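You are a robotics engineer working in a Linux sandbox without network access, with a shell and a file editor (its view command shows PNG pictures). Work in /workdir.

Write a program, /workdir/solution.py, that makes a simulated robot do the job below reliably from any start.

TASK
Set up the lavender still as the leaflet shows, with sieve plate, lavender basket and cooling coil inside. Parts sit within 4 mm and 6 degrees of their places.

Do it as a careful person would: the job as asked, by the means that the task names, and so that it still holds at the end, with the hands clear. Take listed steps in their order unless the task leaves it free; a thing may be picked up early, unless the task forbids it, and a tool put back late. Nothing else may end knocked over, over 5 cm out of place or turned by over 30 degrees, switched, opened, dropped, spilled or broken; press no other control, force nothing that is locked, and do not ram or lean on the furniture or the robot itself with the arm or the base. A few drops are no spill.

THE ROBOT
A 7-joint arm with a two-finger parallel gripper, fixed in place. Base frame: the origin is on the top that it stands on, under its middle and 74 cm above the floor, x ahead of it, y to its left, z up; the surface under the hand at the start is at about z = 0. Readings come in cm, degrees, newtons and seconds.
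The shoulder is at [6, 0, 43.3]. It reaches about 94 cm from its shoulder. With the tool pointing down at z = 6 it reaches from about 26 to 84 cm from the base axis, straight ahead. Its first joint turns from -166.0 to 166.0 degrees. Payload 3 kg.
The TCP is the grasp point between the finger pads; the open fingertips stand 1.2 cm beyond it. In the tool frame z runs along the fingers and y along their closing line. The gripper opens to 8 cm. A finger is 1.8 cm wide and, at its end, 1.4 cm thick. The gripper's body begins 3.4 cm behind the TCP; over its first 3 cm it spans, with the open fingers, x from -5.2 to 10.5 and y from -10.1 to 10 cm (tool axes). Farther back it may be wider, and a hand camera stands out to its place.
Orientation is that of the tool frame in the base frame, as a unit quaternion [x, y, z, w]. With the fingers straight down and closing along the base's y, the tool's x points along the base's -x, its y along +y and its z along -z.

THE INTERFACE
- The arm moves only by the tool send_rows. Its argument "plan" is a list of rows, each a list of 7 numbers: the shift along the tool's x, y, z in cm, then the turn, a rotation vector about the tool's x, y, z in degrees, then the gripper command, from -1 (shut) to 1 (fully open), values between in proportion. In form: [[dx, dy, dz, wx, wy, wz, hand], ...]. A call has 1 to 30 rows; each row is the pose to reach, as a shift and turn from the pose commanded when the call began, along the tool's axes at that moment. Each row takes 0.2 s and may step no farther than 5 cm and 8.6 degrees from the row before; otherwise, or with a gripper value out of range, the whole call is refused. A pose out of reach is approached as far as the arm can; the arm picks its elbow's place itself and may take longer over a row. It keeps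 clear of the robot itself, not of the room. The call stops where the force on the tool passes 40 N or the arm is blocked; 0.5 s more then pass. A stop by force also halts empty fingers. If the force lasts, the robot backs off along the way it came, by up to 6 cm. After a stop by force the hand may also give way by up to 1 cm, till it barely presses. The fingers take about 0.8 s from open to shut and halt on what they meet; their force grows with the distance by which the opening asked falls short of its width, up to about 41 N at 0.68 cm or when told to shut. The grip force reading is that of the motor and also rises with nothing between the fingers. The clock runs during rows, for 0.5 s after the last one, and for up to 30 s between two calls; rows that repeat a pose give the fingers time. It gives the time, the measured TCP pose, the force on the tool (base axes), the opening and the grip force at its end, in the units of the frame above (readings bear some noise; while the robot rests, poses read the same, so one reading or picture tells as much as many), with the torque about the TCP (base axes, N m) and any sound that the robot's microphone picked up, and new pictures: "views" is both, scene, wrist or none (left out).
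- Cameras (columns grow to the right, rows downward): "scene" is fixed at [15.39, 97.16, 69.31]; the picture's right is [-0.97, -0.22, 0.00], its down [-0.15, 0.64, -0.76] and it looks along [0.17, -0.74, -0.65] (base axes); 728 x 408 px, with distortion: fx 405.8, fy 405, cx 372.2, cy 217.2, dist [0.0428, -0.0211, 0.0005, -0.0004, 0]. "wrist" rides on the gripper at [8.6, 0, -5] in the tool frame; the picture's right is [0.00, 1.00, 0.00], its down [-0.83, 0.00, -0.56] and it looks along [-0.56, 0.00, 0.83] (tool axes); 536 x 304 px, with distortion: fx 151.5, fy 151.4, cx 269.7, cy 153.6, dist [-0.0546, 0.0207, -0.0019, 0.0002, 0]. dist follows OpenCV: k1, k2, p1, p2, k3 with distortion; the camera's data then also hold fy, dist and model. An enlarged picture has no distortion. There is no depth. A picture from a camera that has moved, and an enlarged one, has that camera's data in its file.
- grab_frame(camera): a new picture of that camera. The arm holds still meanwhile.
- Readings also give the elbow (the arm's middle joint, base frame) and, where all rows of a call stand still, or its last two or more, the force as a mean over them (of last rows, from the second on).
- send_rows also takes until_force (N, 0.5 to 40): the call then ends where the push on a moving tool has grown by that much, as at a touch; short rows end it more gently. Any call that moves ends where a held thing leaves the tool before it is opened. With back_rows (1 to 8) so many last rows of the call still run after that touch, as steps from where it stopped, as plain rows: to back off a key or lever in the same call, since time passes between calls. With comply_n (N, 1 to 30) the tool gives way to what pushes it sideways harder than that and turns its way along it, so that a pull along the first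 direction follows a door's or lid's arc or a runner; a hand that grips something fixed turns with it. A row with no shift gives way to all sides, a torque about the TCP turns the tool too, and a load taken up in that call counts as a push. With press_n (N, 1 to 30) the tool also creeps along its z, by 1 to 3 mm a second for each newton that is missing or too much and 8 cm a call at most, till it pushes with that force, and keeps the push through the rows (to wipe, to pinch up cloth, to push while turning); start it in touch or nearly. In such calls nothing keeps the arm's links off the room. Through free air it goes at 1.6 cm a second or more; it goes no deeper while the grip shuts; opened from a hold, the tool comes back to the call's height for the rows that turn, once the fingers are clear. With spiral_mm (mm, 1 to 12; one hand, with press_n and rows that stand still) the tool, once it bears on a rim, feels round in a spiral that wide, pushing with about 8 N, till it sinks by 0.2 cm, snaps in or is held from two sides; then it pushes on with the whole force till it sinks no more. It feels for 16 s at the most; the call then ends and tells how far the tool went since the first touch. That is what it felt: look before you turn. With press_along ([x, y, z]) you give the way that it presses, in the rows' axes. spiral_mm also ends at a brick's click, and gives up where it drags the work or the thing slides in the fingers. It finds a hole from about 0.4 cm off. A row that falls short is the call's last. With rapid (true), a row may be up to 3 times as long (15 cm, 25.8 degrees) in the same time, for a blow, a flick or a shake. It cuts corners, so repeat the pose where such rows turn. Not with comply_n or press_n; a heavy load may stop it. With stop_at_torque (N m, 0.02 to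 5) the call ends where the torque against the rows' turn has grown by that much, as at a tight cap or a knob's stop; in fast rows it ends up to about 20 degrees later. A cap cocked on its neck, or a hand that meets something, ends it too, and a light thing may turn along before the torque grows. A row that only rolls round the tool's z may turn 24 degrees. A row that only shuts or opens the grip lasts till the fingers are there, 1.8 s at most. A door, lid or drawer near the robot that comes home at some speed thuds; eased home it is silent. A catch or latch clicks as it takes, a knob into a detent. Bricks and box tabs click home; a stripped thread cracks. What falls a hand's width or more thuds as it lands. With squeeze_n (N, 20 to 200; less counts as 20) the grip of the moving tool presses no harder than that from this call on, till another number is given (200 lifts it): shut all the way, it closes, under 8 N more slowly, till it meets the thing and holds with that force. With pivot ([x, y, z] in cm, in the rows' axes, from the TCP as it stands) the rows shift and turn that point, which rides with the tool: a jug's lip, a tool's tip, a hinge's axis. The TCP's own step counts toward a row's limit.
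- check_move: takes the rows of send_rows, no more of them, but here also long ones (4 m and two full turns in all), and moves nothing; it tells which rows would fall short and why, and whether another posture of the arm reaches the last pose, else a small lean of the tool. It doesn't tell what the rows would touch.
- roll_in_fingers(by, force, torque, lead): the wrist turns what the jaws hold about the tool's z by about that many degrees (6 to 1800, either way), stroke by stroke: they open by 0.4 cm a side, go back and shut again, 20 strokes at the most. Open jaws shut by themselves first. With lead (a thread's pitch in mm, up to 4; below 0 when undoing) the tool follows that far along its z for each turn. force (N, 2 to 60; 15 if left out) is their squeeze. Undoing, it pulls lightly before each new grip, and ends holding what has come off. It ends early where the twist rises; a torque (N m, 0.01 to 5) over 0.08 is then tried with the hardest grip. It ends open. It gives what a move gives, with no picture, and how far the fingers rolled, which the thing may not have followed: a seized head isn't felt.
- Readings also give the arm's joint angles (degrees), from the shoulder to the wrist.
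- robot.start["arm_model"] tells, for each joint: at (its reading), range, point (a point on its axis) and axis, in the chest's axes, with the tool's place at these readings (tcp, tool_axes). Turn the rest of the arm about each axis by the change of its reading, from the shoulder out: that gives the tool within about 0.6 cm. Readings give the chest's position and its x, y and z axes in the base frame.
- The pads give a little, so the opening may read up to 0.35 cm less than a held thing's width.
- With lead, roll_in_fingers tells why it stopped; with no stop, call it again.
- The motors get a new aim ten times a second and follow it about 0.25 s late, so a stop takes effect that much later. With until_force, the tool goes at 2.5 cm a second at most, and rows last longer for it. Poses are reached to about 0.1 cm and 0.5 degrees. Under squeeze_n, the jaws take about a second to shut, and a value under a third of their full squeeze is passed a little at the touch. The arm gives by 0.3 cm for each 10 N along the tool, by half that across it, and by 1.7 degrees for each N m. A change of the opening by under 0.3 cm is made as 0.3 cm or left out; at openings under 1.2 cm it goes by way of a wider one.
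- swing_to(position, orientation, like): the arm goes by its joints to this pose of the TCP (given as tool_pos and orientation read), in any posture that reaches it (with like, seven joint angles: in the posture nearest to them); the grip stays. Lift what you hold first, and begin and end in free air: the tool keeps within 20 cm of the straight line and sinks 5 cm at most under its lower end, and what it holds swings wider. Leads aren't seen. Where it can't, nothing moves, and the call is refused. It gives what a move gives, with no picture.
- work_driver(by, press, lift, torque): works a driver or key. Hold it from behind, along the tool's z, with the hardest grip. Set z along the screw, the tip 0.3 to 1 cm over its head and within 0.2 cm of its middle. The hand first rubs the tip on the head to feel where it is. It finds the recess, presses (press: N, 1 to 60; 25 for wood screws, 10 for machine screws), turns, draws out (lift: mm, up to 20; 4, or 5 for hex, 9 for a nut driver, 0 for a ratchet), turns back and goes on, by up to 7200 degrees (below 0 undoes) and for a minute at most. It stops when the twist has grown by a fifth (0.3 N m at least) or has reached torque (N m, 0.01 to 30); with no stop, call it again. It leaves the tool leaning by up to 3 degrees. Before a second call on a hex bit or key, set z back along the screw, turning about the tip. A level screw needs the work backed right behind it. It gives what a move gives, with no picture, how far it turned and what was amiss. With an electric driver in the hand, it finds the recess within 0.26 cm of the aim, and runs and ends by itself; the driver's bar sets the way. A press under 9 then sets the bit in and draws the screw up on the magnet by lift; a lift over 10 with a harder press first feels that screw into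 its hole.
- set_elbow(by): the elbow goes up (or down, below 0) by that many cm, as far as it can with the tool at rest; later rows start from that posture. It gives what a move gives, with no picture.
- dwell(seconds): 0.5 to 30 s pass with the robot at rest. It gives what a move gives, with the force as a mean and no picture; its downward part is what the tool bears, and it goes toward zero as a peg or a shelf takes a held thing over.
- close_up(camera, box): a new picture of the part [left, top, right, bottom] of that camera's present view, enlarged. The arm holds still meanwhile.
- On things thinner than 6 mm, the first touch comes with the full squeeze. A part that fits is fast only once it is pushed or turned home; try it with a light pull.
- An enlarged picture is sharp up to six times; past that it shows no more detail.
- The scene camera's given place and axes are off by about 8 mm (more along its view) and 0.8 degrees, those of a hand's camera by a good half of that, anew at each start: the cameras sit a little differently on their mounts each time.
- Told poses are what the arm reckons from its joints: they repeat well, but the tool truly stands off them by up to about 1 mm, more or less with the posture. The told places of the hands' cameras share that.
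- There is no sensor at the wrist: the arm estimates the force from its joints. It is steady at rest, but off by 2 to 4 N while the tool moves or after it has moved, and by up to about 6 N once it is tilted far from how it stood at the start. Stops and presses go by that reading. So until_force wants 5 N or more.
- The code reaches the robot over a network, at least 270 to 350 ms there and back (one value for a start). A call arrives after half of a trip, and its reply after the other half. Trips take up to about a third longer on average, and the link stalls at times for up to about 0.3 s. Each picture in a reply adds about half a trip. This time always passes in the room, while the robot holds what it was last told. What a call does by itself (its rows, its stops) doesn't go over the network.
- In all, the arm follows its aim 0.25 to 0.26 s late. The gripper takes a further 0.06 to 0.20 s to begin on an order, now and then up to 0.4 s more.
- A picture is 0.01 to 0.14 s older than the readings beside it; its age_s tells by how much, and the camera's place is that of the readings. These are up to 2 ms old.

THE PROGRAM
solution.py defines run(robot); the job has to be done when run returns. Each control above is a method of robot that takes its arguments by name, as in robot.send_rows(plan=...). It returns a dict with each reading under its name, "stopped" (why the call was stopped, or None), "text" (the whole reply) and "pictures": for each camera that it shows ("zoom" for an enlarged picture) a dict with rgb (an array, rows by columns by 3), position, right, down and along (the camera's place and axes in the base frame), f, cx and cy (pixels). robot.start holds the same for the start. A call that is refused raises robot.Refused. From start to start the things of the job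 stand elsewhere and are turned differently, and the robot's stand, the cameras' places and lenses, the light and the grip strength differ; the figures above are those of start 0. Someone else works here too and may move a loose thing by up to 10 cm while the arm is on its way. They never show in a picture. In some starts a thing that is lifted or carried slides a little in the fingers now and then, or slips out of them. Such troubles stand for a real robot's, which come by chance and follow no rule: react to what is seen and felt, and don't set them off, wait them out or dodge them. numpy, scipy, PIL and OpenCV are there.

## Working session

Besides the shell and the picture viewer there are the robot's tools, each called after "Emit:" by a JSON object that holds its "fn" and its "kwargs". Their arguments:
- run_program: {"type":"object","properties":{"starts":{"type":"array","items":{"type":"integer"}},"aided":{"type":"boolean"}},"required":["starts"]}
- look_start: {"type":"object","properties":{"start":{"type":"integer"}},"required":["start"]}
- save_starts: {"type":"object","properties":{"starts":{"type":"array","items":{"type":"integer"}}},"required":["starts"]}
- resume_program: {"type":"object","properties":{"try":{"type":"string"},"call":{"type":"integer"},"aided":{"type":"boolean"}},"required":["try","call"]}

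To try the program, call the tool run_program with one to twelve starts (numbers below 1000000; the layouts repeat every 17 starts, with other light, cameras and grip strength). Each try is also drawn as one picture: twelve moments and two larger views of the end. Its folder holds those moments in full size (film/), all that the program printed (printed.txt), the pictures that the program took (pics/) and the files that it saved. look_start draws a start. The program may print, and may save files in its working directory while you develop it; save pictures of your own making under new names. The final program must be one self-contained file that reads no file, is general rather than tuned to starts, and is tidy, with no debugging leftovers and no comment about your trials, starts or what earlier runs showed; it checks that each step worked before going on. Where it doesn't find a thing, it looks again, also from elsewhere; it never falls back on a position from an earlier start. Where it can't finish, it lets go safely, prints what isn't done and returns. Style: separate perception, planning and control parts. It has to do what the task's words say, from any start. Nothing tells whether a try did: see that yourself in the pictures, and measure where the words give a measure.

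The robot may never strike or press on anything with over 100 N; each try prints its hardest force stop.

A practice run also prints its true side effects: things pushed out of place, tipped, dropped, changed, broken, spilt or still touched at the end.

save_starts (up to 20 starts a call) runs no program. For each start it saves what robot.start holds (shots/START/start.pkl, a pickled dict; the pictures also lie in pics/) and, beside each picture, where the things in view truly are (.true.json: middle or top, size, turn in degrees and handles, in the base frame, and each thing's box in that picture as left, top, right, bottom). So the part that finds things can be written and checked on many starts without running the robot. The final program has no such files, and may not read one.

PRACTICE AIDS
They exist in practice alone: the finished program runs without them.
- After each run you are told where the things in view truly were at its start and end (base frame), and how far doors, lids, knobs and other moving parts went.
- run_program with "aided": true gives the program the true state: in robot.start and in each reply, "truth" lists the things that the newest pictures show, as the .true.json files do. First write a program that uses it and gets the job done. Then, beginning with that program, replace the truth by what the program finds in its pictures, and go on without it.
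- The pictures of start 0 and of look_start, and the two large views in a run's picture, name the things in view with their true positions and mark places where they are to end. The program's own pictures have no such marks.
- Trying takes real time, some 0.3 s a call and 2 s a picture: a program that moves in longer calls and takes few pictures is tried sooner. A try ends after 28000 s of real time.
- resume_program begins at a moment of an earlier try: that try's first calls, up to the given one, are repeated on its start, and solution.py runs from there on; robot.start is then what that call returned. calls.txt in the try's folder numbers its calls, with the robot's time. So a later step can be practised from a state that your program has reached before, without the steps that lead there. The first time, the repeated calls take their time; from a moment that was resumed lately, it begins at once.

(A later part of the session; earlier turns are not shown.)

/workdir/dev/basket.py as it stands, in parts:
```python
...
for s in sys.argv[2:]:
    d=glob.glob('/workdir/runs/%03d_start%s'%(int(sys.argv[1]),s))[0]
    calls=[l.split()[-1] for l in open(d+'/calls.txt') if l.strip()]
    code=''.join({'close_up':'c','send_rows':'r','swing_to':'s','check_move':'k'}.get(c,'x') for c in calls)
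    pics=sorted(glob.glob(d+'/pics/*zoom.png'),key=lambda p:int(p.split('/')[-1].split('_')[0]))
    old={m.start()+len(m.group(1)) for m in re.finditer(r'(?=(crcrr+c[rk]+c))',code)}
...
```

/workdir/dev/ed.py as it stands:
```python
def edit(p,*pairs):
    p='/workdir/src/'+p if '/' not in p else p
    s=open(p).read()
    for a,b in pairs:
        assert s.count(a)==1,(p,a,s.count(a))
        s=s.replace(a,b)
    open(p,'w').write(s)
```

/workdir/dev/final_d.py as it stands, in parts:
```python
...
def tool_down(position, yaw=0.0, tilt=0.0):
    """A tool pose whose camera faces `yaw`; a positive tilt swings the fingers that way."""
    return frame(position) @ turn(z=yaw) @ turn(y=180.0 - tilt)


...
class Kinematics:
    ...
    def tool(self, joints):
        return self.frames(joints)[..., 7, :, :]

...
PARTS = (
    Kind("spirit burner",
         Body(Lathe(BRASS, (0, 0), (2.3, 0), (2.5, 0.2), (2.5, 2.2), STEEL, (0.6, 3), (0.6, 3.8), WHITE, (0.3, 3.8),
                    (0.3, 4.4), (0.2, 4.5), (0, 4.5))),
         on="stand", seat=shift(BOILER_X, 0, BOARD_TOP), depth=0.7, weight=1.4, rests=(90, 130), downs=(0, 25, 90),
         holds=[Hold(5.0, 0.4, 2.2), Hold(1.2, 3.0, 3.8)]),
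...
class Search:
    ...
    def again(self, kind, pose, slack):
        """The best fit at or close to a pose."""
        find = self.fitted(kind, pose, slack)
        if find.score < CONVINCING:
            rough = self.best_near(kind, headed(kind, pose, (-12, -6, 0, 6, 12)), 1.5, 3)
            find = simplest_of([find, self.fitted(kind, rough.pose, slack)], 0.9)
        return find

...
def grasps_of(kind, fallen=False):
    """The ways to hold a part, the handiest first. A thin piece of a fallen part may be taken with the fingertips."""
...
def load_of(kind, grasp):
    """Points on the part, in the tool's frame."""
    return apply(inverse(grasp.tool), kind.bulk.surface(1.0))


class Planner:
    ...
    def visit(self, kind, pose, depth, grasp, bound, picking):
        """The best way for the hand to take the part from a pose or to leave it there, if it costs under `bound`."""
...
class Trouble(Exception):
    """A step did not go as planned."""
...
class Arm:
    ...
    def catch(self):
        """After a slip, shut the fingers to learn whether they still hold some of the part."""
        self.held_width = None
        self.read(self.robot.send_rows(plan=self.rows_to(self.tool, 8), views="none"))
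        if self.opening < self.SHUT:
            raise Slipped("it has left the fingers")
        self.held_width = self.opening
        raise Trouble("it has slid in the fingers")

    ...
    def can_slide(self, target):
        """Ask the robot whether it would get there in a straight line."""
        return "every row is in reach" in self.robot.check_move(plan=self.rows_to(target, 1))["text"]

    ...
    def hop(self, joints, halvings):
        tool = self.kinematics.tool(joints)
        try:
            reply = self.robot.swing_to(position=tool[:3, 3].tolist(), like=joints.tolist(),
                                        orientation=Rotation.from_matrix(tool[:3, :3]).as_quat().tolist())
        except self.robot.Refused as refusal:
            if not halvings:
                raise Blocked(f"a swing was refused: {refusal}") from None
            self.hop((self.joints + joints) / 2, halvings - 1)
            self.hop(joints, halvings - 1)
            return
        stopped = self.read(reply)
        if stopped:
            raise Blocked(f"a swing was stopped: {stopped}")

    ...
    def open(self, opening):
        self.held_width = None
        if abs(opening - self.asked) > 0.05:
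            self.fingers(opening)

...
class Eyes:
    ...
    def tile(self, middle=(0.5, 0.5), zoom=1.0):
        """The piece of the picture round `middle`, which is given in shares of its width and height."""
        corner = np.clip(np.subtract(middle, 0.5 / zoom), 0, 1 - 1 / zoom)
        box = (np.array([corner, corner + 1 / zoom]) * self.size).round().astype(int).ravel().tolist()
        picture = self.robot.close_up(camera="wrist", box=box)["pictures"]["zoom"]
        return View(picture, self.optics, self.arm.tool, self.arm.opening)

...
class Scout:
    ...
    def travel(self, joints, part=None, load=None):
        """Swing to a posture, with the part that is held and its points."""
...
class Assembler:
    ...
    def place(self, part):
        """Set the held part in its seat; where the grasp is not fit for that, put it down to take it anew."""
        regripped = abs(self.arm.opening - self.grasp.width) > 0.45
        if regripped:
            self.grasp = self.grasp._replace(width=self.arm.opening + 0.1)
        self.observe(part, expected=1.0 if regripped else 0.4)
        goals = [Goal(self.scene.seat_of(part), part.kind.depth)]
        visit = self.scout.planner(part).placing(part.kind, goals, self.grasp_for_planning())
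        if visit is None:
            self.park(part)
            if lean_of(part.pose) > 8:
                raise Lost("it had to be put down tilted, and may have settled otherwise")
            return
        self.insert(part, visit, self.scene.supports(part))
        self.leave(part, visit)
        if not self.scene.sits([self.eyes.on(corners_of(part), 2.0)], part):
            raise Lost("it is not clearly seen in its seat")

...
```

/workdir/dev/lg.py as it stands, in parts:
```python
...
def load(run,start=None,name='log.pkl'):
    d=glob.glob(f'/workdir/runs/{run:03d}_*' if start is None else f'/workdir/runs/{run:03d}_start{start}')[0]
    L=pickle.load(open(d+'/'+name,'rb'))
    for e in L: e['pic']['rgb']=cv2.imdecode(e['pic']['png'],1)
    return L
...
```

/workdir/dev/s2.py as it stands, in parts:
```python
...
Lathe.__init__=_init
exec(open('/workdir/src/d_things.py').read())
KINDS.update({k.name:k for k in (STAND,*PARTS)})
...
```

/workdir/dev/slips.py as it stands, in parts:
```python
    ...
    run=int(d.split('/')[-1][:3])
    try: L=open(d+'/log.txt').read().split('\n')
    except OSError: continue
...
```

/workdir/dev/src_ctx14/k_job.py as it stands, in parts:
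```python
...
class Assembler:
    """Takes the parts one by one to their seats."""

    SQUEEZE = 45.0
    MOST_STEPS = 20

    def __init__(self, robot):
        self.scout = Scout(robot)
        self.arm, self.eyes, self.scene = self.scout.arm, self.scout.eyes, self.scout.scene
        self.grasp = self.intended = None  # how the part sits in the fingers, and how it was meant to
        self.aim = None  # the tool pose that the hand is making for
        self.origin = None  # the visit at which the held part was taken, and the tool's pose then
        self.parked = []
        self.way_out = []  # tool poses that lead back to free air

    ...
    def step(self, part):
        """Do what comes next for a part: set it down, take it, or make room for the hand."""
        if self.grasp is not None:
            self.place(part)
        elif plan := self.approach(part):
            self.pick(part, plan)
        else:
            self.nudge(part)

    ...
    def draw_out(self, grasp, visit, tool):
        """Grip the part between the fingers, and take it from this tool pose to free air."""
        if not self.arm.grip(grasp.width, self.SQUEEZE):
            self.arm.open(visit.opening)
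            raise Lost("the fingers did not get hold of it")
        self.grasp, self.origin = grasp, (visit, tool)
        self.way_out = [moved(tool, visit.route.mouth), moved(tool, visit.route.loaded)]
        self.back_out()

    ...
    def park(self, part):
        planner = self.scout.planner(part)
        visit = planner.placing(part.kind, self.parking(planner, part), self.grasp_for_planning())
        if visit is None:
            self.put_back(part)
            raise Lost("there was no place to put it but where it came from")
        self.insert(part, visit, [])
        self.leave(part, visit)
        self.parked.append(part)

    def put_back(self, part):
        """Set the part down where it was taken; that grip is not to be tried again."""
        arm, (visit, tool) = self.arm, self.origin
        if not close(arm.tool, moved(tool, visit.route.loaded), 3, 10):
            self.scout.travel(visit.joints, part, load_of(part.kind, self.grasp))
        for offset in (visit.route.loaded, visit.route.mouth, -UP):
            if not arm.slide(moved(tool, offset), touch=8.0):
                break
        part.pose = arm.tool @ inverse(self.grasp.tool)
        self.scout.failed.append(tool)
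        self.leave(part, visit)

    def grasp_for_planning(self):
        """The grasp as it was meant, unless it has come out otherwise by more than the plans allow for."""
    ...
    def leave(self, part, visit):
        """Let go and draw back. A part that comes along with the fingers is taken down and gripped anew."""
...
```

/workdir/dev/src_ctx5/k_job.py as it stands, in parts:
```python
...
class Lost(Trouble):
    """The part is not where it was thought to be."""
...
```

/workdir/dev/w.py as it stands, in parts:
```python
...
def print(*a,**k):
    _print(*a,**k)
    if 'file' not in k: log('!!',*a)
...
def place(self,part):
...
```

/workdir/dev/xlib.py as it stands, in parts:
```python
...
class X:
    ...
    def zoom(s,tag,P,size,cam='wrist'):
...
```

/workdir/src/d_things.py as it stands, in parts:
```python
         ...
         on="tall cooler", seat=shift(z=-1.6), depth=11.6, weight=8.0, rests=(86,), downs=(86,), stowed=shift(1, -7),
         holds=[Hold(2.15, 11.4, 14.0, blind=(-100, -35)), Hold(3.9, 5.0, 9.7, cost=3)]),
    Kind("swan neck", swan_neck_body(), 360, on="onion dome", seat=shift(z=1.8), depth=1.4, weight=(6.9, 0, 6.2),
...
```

View /workdir/v/b.png

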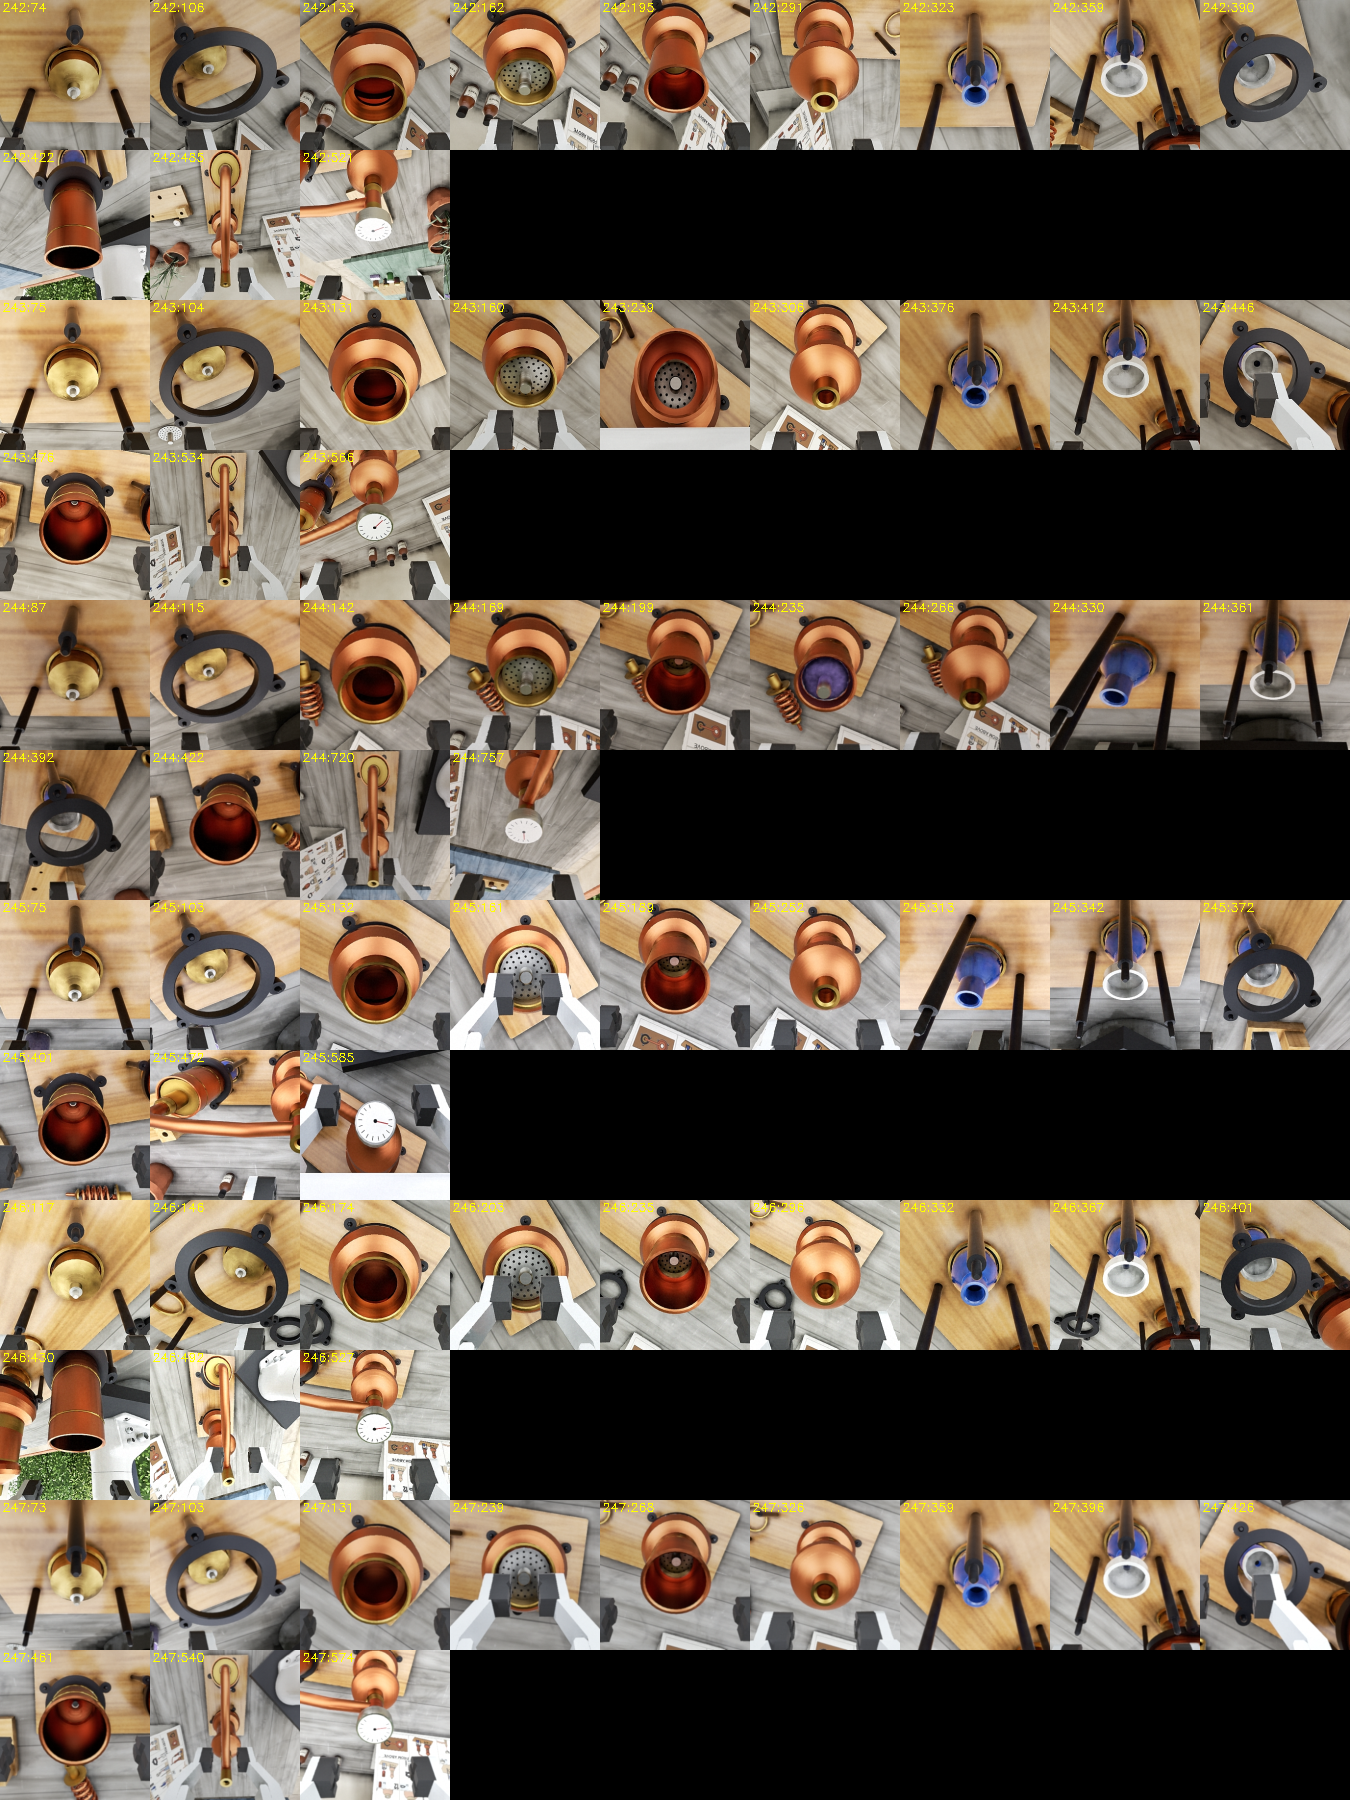

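View /workdir/v/a.png

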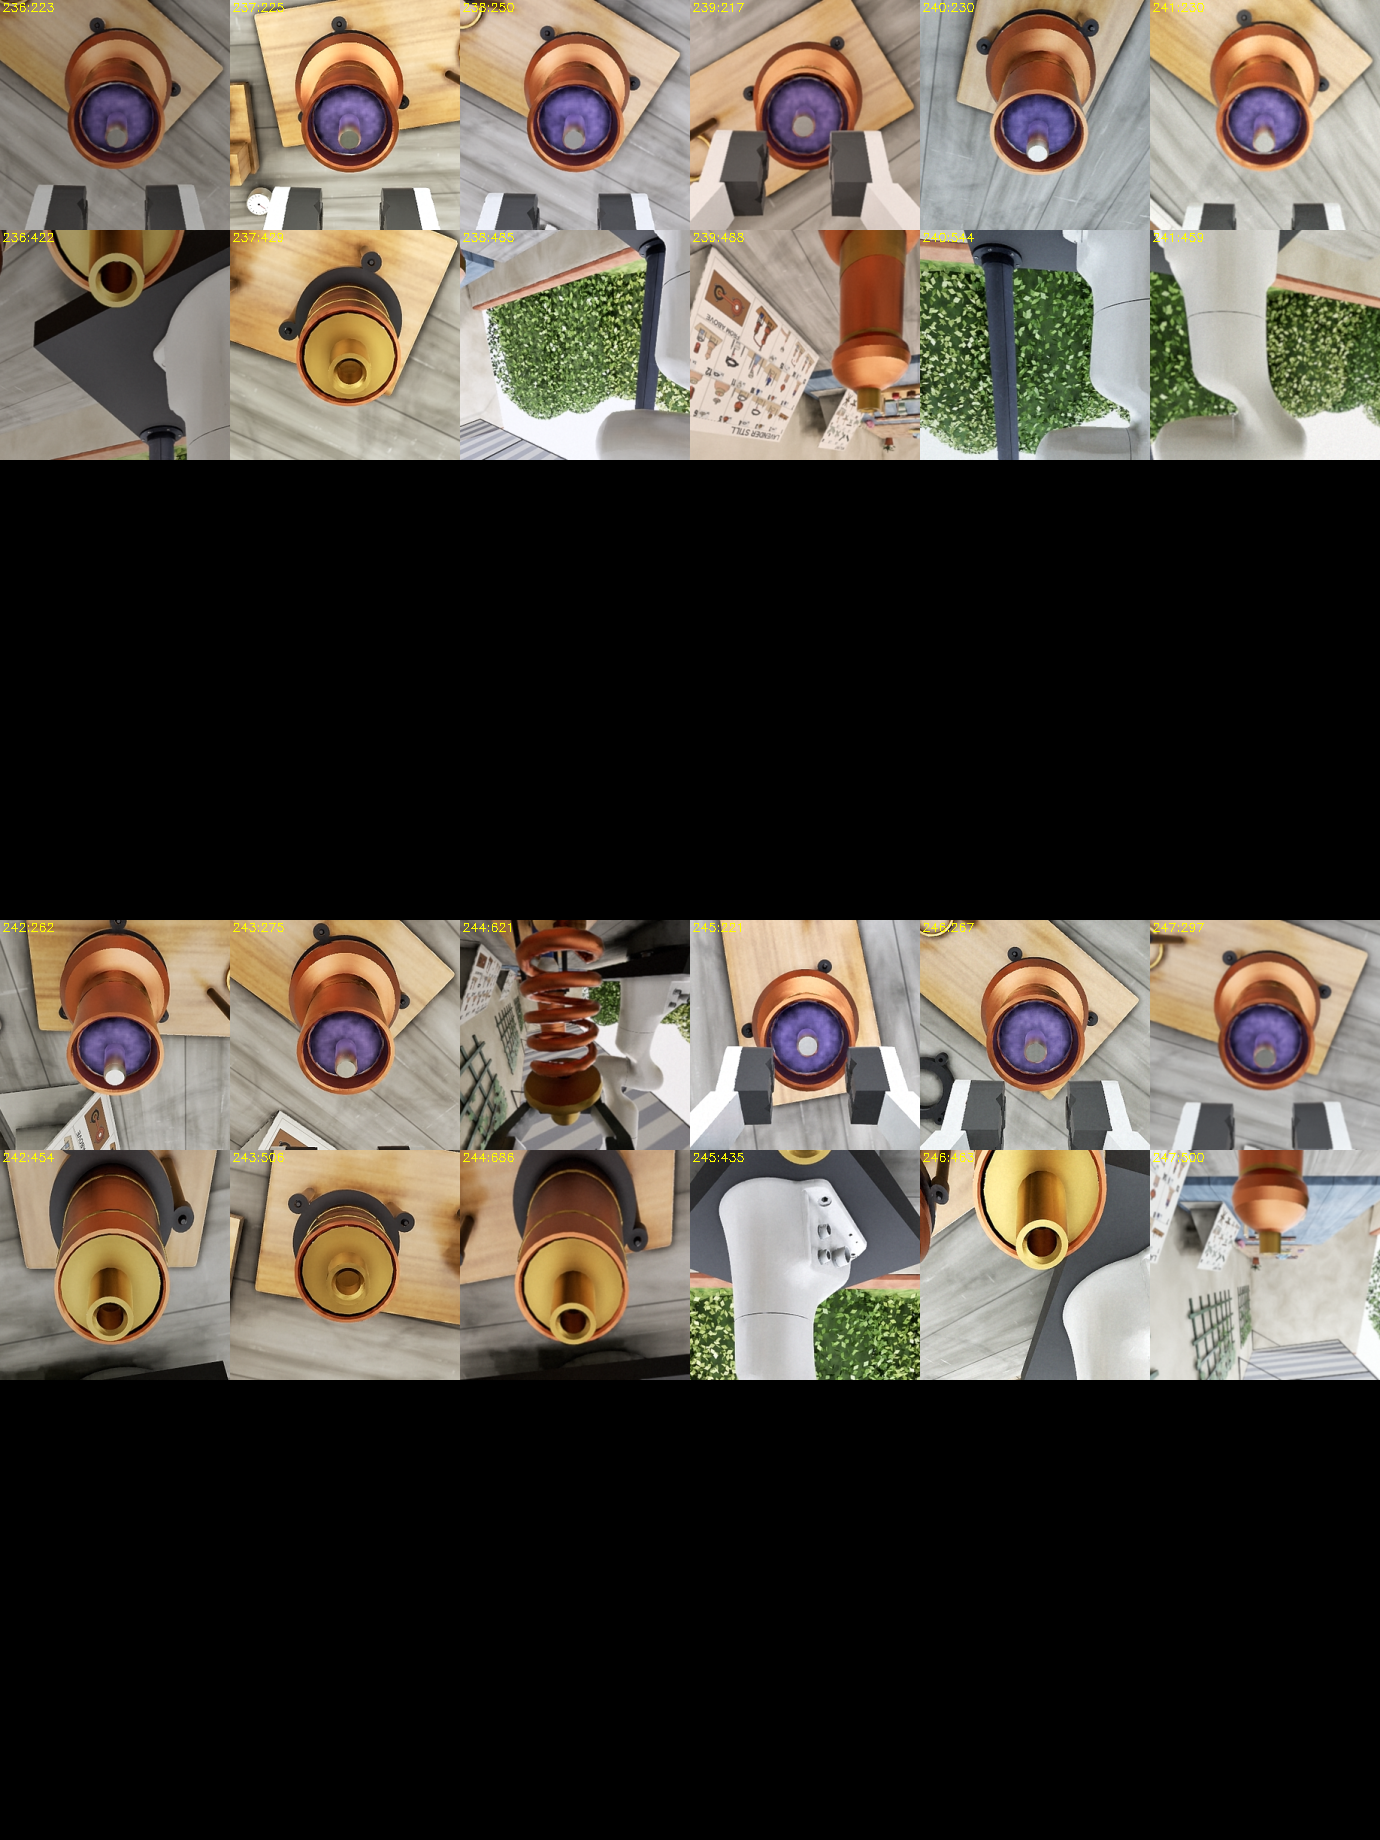

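```bash
cd /workdir && cat > dev/strip.py <<'E'
"""strip.py RUN START first last : all close-ups between two calls of a plain run -> v/a.png"""
import sys,glob,cv2,numpy as np
d=glob.glob('/workdir/runs/%03d_start%s'%(int(sys.argv[1]),sys.argv[2]))[0]
calls=[l.split()[-1] for l in open(d+'/calls.txt') if l.strip()]
code=''.join({'close_up':'c','send_rows':'r','swing_to':'s','check_move':'k'}.get(c,'x') for c in calls)
pics=sorted(glob.glob(d+'/pics/*zoom.png'),key=lambda p:int(p.split('/')[-1].split('_')[0]))
a,b=int(sys.argv[3]),int(sys.argv[4]); tiles=[]
print(code[a:b])
for n in range(a,b):
    if code[n]=='c':
        im=cv2.resize(cv2.imread(pics[code[:n].count('c')]),(200,114),interpolation=cv2.INTER_AREA)
        cv2.putText(im,str(n+1),(2,11),0,0.45,(0,255,255),1); tiles.append(im)
tiles+=[np.zeros_like(tiles[0])]*(-len(tiles)%9)
cv2.imwrite('/workdir/v/a.png',np.vstack([np.hstack(tiles[k:k+9]) for k in range(0,len(tiles),9)]))
E
python3 dev/strip.py 51 244 422 690
```

```text
rsscckrcrkrrrcssscrkrcrcrrcrssrcscsscrsscckrcrkrrrrccsssscccscccrrkrckrrccscckrcrckrrcsccrrkrckrrccssscccrrkrcrcrcrcrrcsscckrckrrcscccrrkrckrrccsccrrkrckrrcsssscssssscccrkrckrrccsssscccrkrkrcrcrcrrccscccrkrkrcrcrcrrcsccrkrcrcrcrrcrssrcckrcrkrrrcsssccrrkrckrcrcrrccrssc
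```

View /workdir/v/a.png

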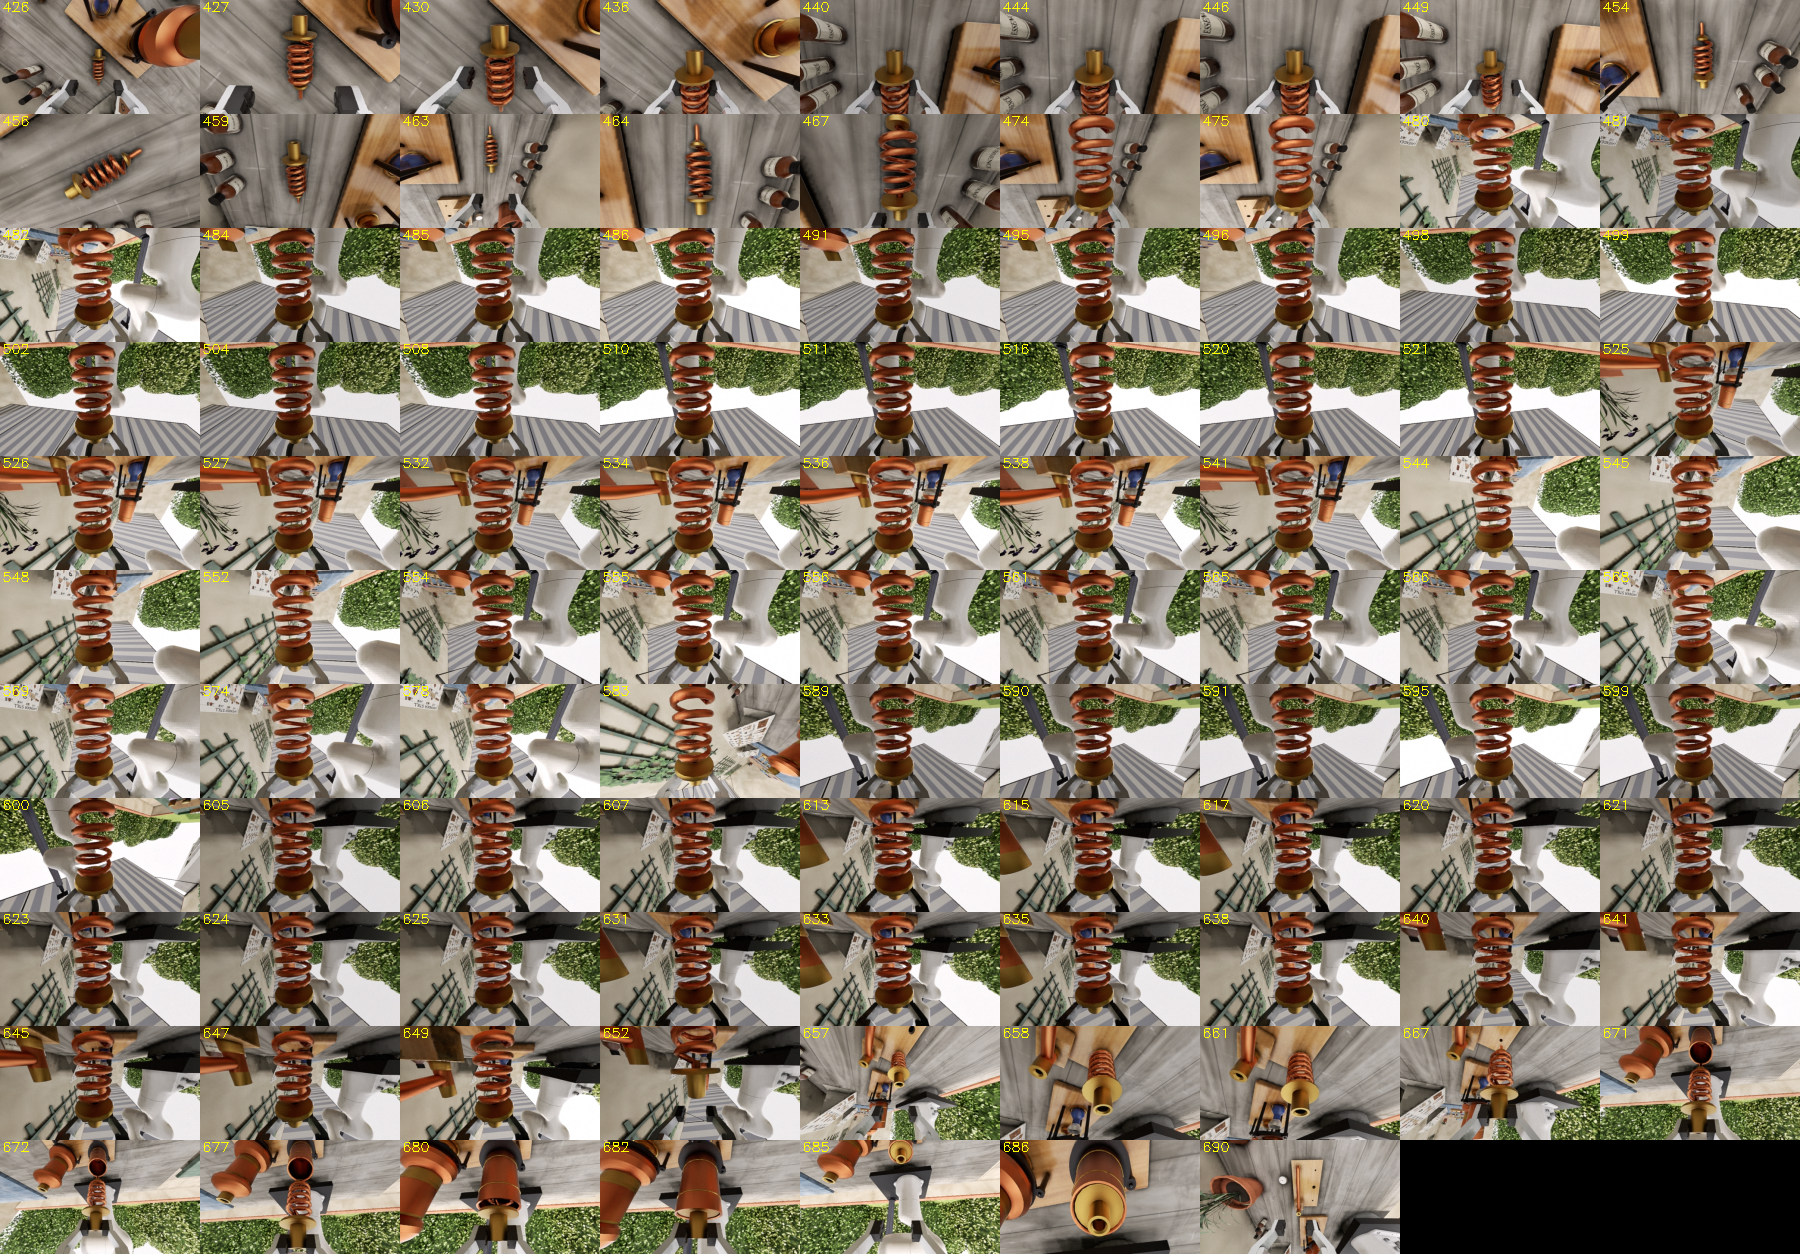

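```bash
cd /workdir && for f in runs/0{28,31,32,33,34,44,49}_*/log.txt; do echo "$f $(awk '/===== cooling coil/{p=1} /===== swan/{p=0} p' $f | grep -E "plan cooling|!!|PARK|insert" | sed -E 's/^ *[0-9]+ +[0-9]+s +//; s/plan cooling coil //; s/open.*//; s/ \[[^]]*\] tilt/ t/; s/\[ *-?[0-9]+\. .*//; s/cooling coil:? ?//' | uniq | tr '\n' '|' | cut -c1-330)"; done | sed 's/runs\///; s/\/log.txt//'
```

```text
028_start18 c6.8(2.2 2.9) grasp |insert c3.2 t 52 |!! it is not clearly seen in its seat|
028_start20 !! it had to be pushed to where the hand has room|c5.6(0.3 2.8) grasp |insert c2.7 t 75 |!! it is not clearly seen in its seat|
028_start21 
028_start22 c3.1(0.3 2.1) grasp |insert c2.3 t 22 |
028_start31 c8.2(1.5 0.5) grasp |PARK c0.6 t 11 |c6.2(0.4 3.3) grasp |insert c3.2 t 75 |!! it is not clearly seen in its seat|
028_start43 c8.5(3.1 2.8) grasp |insert c3.5 t 78 |!! it is not clearly seen in its seat|
028_start44 c5.6(0.5 4.1) grasp |insert c4.1 t 30 |
028_start51 c7.7(3.9 0.8) grasp |PARK c0.9 t 26 |c6.1(0.7 2.9) grasp |c6.2(0.6 3.5) grasp |insert c3.5 t 60 |!! it is not clearly seen in its seat|
031_start119 c7.9(3.9 1.0) grasp |PARK c1.4 t 26 |!! it had to be put down tilted, and may have settled otherwise|c6.2(1.2 3.0) grasp |insert c3.6 t 60 |!! it is not clearly seen in its seat|
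031_start121 c7.5(3.6 0.9) grasp |PARK c0.5 t 26 |!! it had to be put down tilted, and may have settled otherwise|c5.9(0.8 2.6) grasp |insert c3.1 t 75 |!! it is not clearly seen in its seat|
031_start123 
031_start125 c7.4(2.3 3.1) grasp |!! TOPPLE 80 [55.05  6.09  2.25]|!! toppled|c5.5(0.3 2.1) grasp |!! the hand's way is blocked|c6.2(1.1 2.5) grasp |insert c2.8 t 75 |!! it is not clearly seen in its seat|
031_start128 c8.4(3.2 1.9) grasp |insert c2.7 t 74 |!! it is not clearly seen in its seat|
031_start131 !! it had to be pushed to where the hand has room|c20.1(3.9 0.6) grasp |!! TOPPLE 60 [45.9  20.1   1.25]|!! toppled|c6.4(1.2 2.2) grasp |insert c2.8 t 94 |!! it is not clearly seen in its seat|
032_start136 c7.9(4.0 1.0) grasp |PARK c1.0 t 26 |!! it had to be put down tilted, and may have settled otherwise|c6.1(0.8 2.7) grasp |insert c3.1 t 78 |!! it is not clearly seen in its seat|
032_start138 c6.5(2.1 0.4) grasp [ 0.38  0.   12.76] w 2.15 tilts 26 26 |PARK c0.5 t 24 |!! it had to be put down tilted, and may have settled otherwise|c6.0(0.7 2.6) grasp |insert c3.1 t 78 |!! it is not clearly seen in its seat|
032_start139 !! it had to be pushed to where the hand has room|c5.6(0.3 2.8) grasp |!! it has left the fingers|c5.7(0.8 1.6) grasp |insert c2.3 t 67 |!! it is not clearly seen in its seat|
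032_start143 c9.0(3.6 2.3) grasp [-0.35  0.   13.48] w 2.15 tilts 28 60 |insert c2.5 t 60 |!! it is not clearly seen in its seat|
032_start145 
032_start150 
033_start154 c6.7(0.9 3.2) grasp |c5.4(0.1 2.8) grasp |insert c2.8 t 75 |!! it is not clearly seen in its seat|
033_start157 
033_start158 c3.2(0.2 2.1) grasp |insert c2.3 t 22 |
033_start159 c7.4(2.3 3.1) grasp |insert c3.7 t 60 |!! it is not clearly seen in its seat|
033_start161 c4.1(0.6 2.2) grasp |insert c2.6 t 40 |
033_start163 c3.8(0.9 1.5) grasp |insert c2.1 t 40 |
034_start164 c4.6(1.0 2.2) grasp |!! it has left the fingers|c6.9(1.6 3.2) grasp |insert c3.3 t 60 |!! it is not clearly seen in its seat|
034_start165 !! it had to be pushed to where the hand has room|c9.2(1.5 0.6) grasp |PARK c0.5 t 24 |!! the hand's way is blocked|PARK c3.3 t 24 |!! it had to be put down tilted, and may have settled otherwise|c5.6(0.5 3.0) grasp |insert c3.2 t 60 |!! it is not clearly seen in its seat|
034_start166 c6.1(0.9 3.2) grasp |insert c3.4 t 60 |!! it is not clearly seen in its seat|
034_start168 c9.1(4.5 1.1) grasp [-0.31  0.   13.9 ] w 2.15 tilts 37 50 |insert c1.4 t 50 |!! it is not clearly seen in its seat|
034_start169 c3.3(0.3 2.4) grasp |insert c2.6 t 15 |
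034_start173 !! it had to be pushed to where the hand has room|c6.0(0.6 2.8) grasp |insert c2.8 t 74 |!! it is not clearly seen in its seat|
044_start216 !! it had to be pushed to where the hand has room|c12.4(4.4 0.9) grasp |PARK c0.6 t 24 |!! the hand's way is blocked|PARK c3.9 t 24 |!! it had to be put down tilted, and may have settled otherwise|c5.7(0.6 3.0) grasp |insert c3.2 t 63 |!! it is not clearly seen in its seat|
044_start224 !! it had to be pushed to where the hand has room|c5.7(0.4 2.8) grasp |insert c2.7 t 75 |!! it is not clearly seen in its seat|
049_start230 c8.7(3.2 2.9) grasp |insert c3.6 t 75 |!! it is not clearly seen in its seat|
049_start231 c5.2(0.4 3.7) grasp |insert c4.0 t 30 |
049_start232 c4.6(1.0 2.1) grasp |insert c2.5 t 40 |
049_start233 !! it had to be pushed to where the hand has room|c8.9(0.7 1.3) grasp |PARK c3.7 t 24 |!! it had to be put down tilted, and may have settled otherwise|c5.6(0.5 3.0) grasp |insert c3.2 t 60 |!! it is not clearly seen in its seat|
049_start234 
049_start235 c8.4(1.6 0.6) grasp |PARK c0.4 t 11 |!! it had to be put down tilted, and may have settled otherwise|c6.1(0.9 2.6) grasp |insert c3.1 t 75 |!! it is not clearly seen in its seat|
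```

```bash
cd /workdir/dev && cat > /tmp/g.py <<'E'
from p1 import *
k=PARTS[11]
for fallen in (False,True):
    D={}
    for g in grasps_of(k,fallen):
        z=g.tool[:3,2]; x=g.tool[:3,0]
        t=round(math.degrees(math.atan2(x[2],-z[2])))
        D.setdefault((g.width,t),[]).append(g.cost)
    print(fallen,[(w,t,len(c),round(min(c),1)) for (w,t),c in sorted(D.items())])
print(tool_down((0,0,0),0,60).round(2))
E
cp /tmp/g.py g_.py; python3 g_.py; rm g_.py; python3 - <<'E'
import json,glob
d=glob.glob('/workdir/runs/051_start244')[0]
calls=[l.split()[-1] for l in open(d+'/calls.txt') if l.strip()]
pics=sorted(glob.glob(d+'/pics/*zoom.json'),key=lambda p:int(p.split('/')[-1].split('_')[0]))
import numpy as np
for n in (467,474,480,484,491,495,498,525,536,538,617,620,649):
    j=json.load(open(pics[calls[:n-1].count('close_up')]))
    al,dn=np.array(j['along']),np.array(j['down'])
    print(n,np.round(j['position'],1),al.round(2),dn.round(2))
E
```

```text
False [(2.15, -90, 8, np.float64(3.0)), (2.15, -75, 7, np.float64(2.5)), (2.15, -60, 7, np.float64(2.0)), (2.15, -50, 7, np.float64(1.7)), (2.15, -40, 8, np.float64(1.3)), (2.15, -30, 7, np.float64(1.0)), (2.15, -22, 7, np.float64(0.7)), (2.15, -15, 7, np.float64(0.5)), (2.15, -8, 7, np.float64(0.3)), (2.15, 0, 8, np.float64(0.0)), (2.15, 8, 7, np.float64(0.3)), (2.15, 15, 7, np.float64(0.5)), (2.15, 22, 7, np.float64(0.7)), (2.15, 30, 8, np.float64(1.0)), (2.15, 110, 1, np.float64(3.0)), (3.9, -130, 8, np.float64(6.9)), (3.9, -110, 8, np.float64(6.9)), (3.9, -90, 11, np.float64(6.3)), (3.9, -75, 10, np.float64(5.8)), (3.9, -60, 3, np.float64(6.0)), (3.9, -50, 2, np.float64(5.7)), (3.9, 50, 2, np.float64(5.7)), (3.9, 60, 3, np.float64(6.0)), (3.9, 75, 8, np.float64(5.8)), (3.9, 90, 10, np.float64(6.3)), (3.9, 110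, 11, np.float64(6.3)), (3.9, 130, 8, np.float64(6.9))]
True [(2.15, -90, 16, np.float64(3.0)), (2.15, -75, 15, np.float64(2.5)), (2.15, -60, 15, np.float64(2.0)), (2.15, -50, 15, np.float64(1.7)), (2.15, -40, 15, np.float64(1.3)), (2.15, -30, 14, np.float64(1.0)), (2.15, -22, 7, np.float64(0.7)), (2.15, -15, 7, np.float64(0.5)), (2.15, -8, 7, np.float64(0.3)), (2.15, 0, 8, np.float64(0.0)), (2.15, 8, 7, np.float64(0.3)), (2.15, 15, 7, np.float64(0.5)), (2.15, 22, 7, np.float64(0.7)), (2.15, 30, 15, np.float64(1.0)), (2.15, 110, 2, np.float64(3.0)), (3.9, -130, 8, np.float64(6.9)), (3.9, -110, 8, np.float64(6.9)), (3.9, -90, 11, np.float64(6.3)), (3.9, -75, 10, np.float64(5.8)), (3.9, -60, 3, np.float64(6.0)), (3.9, -50, 2, np.float64(5.7)), (3.9, 50, 2, np.float64(5.7)), (3.9, 60, 3, np.float64(6.0)), (3.9, 75, 8, np.float64(5.8)), (3.9, 90, 10, np.float64(6.3)), (3.9, 110, 11, np.float64(6.3)), (3.9, 130, 8, np.float64(6.9))]
[[-0.5   0.    0.87  0.  ]
 [ 0.    1.    0.    0.  ]
 [-0.87  0.   -0.5   0.  ]
 [ 0.    0.    0.    1.  ]]
467 [51.   5.9 11.5] [ 0.22 -0.37 -0.9 ] [ 0.07 -0.92  0.39]
474 [51.2  5.9 22.7] [ 0.21 -0.37 -0.9 ] [ 0.06 -0.92  0.39]
480 [36.4 -6.7 30.8] [-0.49  0.81  0.33] [ 0.17 -0.28  0.94]
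484 [38.4 -3.8 29.8] [-0.79  0.43  0.44] [ 0.38 -0.21  0.9 ]
491 [38.5 -3.8 28. ] [-0.79  0.43  0.43] [ 0.38 -0.2   0.9 ]
495 [38.4 -3.8 29.8] [-0.79  0.43  0.44] [ 0.38 -0.21  0.9 ]
498 [39.2 -1.6 29.7] [-0.89  0.14  0.43] [ 0.43 -0.06  0.9 ]
525 [ 31.7 -25.9   9.4] [0.44 0.78 0.43] [-0.22 -0.38  0.9 ]
536 [ 31.6 -25.6   7.4] [0.44 0.78 0.43] [-0.22 -0.38  0.9 ]
538 [ 31.6 -25.4   7.3] [0.46 0.77 0.44] [-0.23 -0.38  0.9 ]
617 [ 37.4 -26.    7.3] [-0.33  0.83  0.44] [ 0.16 -0.41  0.9 ]
620 [ 37.2 -26.1  11.8] [-0.31  0.85  0.43] [ 0.15 -0.4   0.9 ]
649 [ 35.  -27.4   6.2] [-0.01  0.94  0.33] [-0.01 -0.33  0.94]
```

```bash
cd /workdir/dev && python3 - <<'E'
from ed import edit
edit('d_things.py',('blind=(-100, -35)','blind=(-180, -35)'))
edit('k_job.py',
 ('    MOST_STEPS = 20\n','    MOST_STEPS, MOST_TRIES = 24, 5  # the steps for one part, and the tries at setting it down with one grip\n'),
 ("        self.parked = []\n","        self.tries, self.parked = 0, []\n"),
 ("""        if self.grasp is not None:
            self.place(part)
        elif plan""","""        if self.grasp is not None and self.tries == self.MOST_TRIES:
            self.put_back(part, "it would not go in with that grip")
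        elif self.grasp is not None:
            self.tries += 1
            self.place(part)
        elif plan"""),
 ("self.grasp, self.origin = grasp, (visit, tool)","self.grasp, self.origin, self.tries = grasp, (visit, tool), 0"),
 ("""            self.put_back(part)
            raise Lost("there was no place to put it but where it came from")
""","""            self.put_back(part, "there was no place to put it but where it came from")
"""),
 ('''    def put_back(self, part):
        """Set the part down where it was taken; that grip is not to be tried again."""
        arm, (visit, tool) = self.arm, self.origin
''','''    def put_back(self, part, reason):
        """Set the part down where it was taken, to be looked at anew; that grip is not to be tried again."""
        arm, (visit, tool), self.tries = self.arm, self.origin, 0
'''),
 ("""        self.scout.failed.append(tool)
        self.leave(part, visit)
""","""        self.scout.failed.append(tool)
        self.leave(part, visit)
        raise Lost(reason)
"""))
E
cat >> w.py <<'E'
# practice only: let the first tries at a seat fail, to exercise putting back
BALK=globals().get('BALK',{}); _insert=Assembler.insert
def insert(self,part,visit,supports):
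    if supports and BALK.get(part.name,0)>0:
        BALK[part.name]-=1; self.scout.travel(visit.joints,part,load_of(part.kind,self.grasp)); raise Trouble('balked')
    return _insert(self,part,visit,supports)
Assembler.insert=insert
E
cd .. && sed -n '/def step/,/def note_fall/p;/def park(/,/def grasp_for/p' src/k_job.py
```

```text
    def step(self, part):
        """Do what comes next for a part: set it down, take it, or make room for the hand."""
        if self.grasp is not None and self.tries == self.MOST_TRIES:
            self.put_back(part, "it would not go in with that grip")
        elif self.grasp is not None:
            self.tries += 1
            self.place(part)
        elif plan := self.approach(part):
            self.pick(part, plan)
        else:
            self.nudge(part)

    def note_fall(self, part):
    def park(self, part):
        planner = self.scout.planner(part)
        visit = planner.placing(part.kind, self.parking(planner, part), self.grasp_for_planning())
        if visit is None:
            self.put_back(part, "there was no place to put it but where it came from")
        self.insert(part, visit, [])
        self.leave(part, visit)
        self.parked.append(part)

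    def put_back(self, part, reason):
        """Set the part down where it was taken, to be looked at anew; that grip is not to be tried again."""
        arm, (visit, tool), self.tries = self.arm, self.origin, 0
        if not close(arm.tool, moved(tool, visit.route.loaded), 3, 10):
            self.scout.travel(visit.joints, part, load_of(part.kind, self.grasp))
        for offset in (visit.route.loaded, visit.route.mouth, -UP):
            if not arm.slide(moved(tool, offset), touch=8.0):
                break
        part.pose = arm.tool @ inverse(self.grasp.tool)
        self.scout.failed.append(tool)
        self.leave(part, visit)
        raise Lost(reason)

    def grasp_for_planning(self):
```

```bash
cd /workdir/dev && python3 - <<'E'
from ed import edit
edit('k_job.py',
 ("""        if self.grasp is not None and self.tries == self.MOST_TRIES:
            self.put_back(part, "it would not go in with that grip")
        elif self.grasp is not None:
            self.tries += 1
            self.place(part)
""","""        if self.grasp is not None:
            self.place(part)
"""),
 ("""        regripped = abs(self.arm.opening - self.grasp.width) > 0.45
""","""        self.tries += 1
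        if self.tries > self.MOST_TRIES:
            self.put_back(part)
            raise Lost("it would not go in with that grip")
        regripped = abs(self.arm.opening - self.grasp.width) > 0.45
"""),
 ("""            self.put_back(part, "there was no place to put it but where it came from")
""","""            self.put_back(part)
            raise Lost("there was no place to put it but where it came from")
"""),
 ('''    def put_back(self, part, reason):
        """Set the part down where it was taken, to be looked at anew; that grip is not to be tried again."""
''','''    def put_back(self, part):
        """Set the part down where it was taken; that grip is not to be tried again."""
'''),
 ("        raise Lost(reason)\n",""))
E
cd .. && ./build.sh && diff dev/final_d.py solution.py; cat dev/p5.py | head -70
```

```text
2645 solution.py
654c654
<          holds=[Hold(2.15, 11.4, 14.0, blind=(-100, -35)), Hold(3.9, 5.0, 9.7, cost=3)]),
---
>          holds=[Hold(2.15, 11.4, 14.0, blind=(-180, -35)), Hold(3.9, 5.0, 9.7, cost=3)]),
2322c2322
<     MOST_STEPS = 20
---
>     MOST_STEPS, MOST_TRIES = 24, 5  # the steps for one part, and the tries at setting it down with one grip
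2330c2330
<         self.parked = []
---
>         self.tries, self.parked = 0, []
2489c2489
<         self.grasp, self.origin = grasp, (visit, tool)
---
>         self.grasp, self.origin, self.tries = grasp, (visit, tool), 0
2514a2515,2518
>         self.tries += 1
>         if self.tries > self.MOST_TRIES:
>             self.put_back(part)
>             raise Lost("it would not go in with that grip")
2543c2547
<         arm, (visit, tool) = self.arm, self.origin
---
>         arm, (visit, tool), self.tries = self.arm, self.origin, 0
"""p5.py first step count : recovery plans for parts that fell on their way and rolled till they met something; p5.py -r file... replays"""
from p1 import *
K=Kinematics(START); q=np.array(START['joint angles'],float)
WORLDS={}
def case(seed):
    if seed==9212:
        W=pickle.load(open('w212.pkl','rb')); sc=scene_of(W['things']); sc.table=W['table']; part=sc.named['funnel']
        return 8,sc,part,sc.seat_of(part),62,0.0
    rng=np.random.default_rng(seed); s=int(rng.integers(17)); sc=world(s); i=int(rng.integers(14))
    for p in sc.parts[:i]: p.pose=sc.seat_of(p); p.seated=True
    part=sc.parts[i]; k=part.kind; seat=sc.seat_of(part); home=part.middle
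    rests=[r for r in k.rests if (k.name,r) not in (('funnel',90),) and r!=180 and (k.name,r)!=('thermometer',90)]
    upright=k.downs[0]==0 and k.name!='thermometer'
    rest=0 if not rests or upright and rng.uniform()<.25 else 180 if 180 in k.rests and rng.uniform()<.12 else rests[rng.integers(len(rests))]
    sp=Space(K,sc.things(part))
    for _ in range(500):
        a=rng.uniform(); spot=(a*home+(1-a)*seat[:3,3]+rng.normal(size=3)*4)*(1,1,0)
        pose=moved(turn(z=rng.uniform(0,360))@k.attitudes(rest,400)[0]@turn(z=rng.uniform(0,360)*(k.dial is not None)),spot)
        if sp.clearance(apply(pose,k.points))>0.1: break
    way=level(rng.uniform(0,360))*.2
    for _ in range(int(rng.uniform(2,20 if rest else 10)/.2)):
        if sp.clearance(apply(moved(pose,way),k.points))<0.02: break
        pose=moved(pose,way)
    part.pose=pose
    return s,sc,part,seat,rest,sp.clearance(apply(pose,k.points))
def solve(seed):
    s,sc,part,seat,rest,clear=case(seed); k=part.kind; spot=part.middle
    class Sc:
        failed=[]
        def planner(s,*w): return Planner(K,sc.things(*w),sc.table,q)
    A=Assembler.__new__(Assembler); A.scene=sc; A.scout=Sc(); A.parked=[]; out=[]; t0=time.time(); ok=False
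    for step in range(7):
        plan=A.plan(part)
        if plan is None:
            push=A.scout.planner(part).nudge(k,part.pose); out.append('nudge%s o%d t%.0f'%(push.way[:2].round(),push.opening,tilt_of(push.tool)) if push else 'NOWAY')
            if not push: break
            part.pose=push.outcome; continue
        v=A.scout.planner(part).placing(k,[Goal(seat,k.depth)],plan.grasp)
        ok=v is not None
        if not ok: v=A.scout.planner(part).placing(k,A.parking(A.scout.planner(part),part),plan.grasp); A.parked.append(part)
        if v is None: out.append('NOPARK'); break
        out.append('%s c%.0f'%('seat' if ok else 'park%.0f'%angle_between(v.pose[:3,2],UP),plan.cost))
        part.pose=v.pose; t=lean_of(v.pose)
        if not ok and t>1 and k.downs[0]==0:
            r=max([0]+[r for r in k.rests if r<=t+1])
            if k.name=='funnel': r=min(r,62)
            if abs(r-t)>1:
                P=frame((0,0,0),rotation_of(unit(np.cross(UP,v.pose[:3,2]))*(r-t))@v.pose[:3,:3]); m=apply(v.pose,k.body.middle)-apply(P,k.body.middle)
                part.pose=moved(P,[m[0],m[1],-apply(P,k.body.corners)[:,2].min()])
        if ok: break
    print('ok ' if ok else 'BAD',seed,'L%d'%s,k.name.split()[-1],rest,spot[:2].round(),'cl%.1f'%clear,' | '.join(out),'%.0fs'%(time.time()-t0),flush=True)
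if __name__=='__main__':
    if sys.argv[1]=='-r':
        for seed in sys.argv[2:]: solve(int(seed))
    else:
        a,b,n=map(int,sys.argv[1:4])
        for seed in range(a,a+b*n,b): solve(seed)
```

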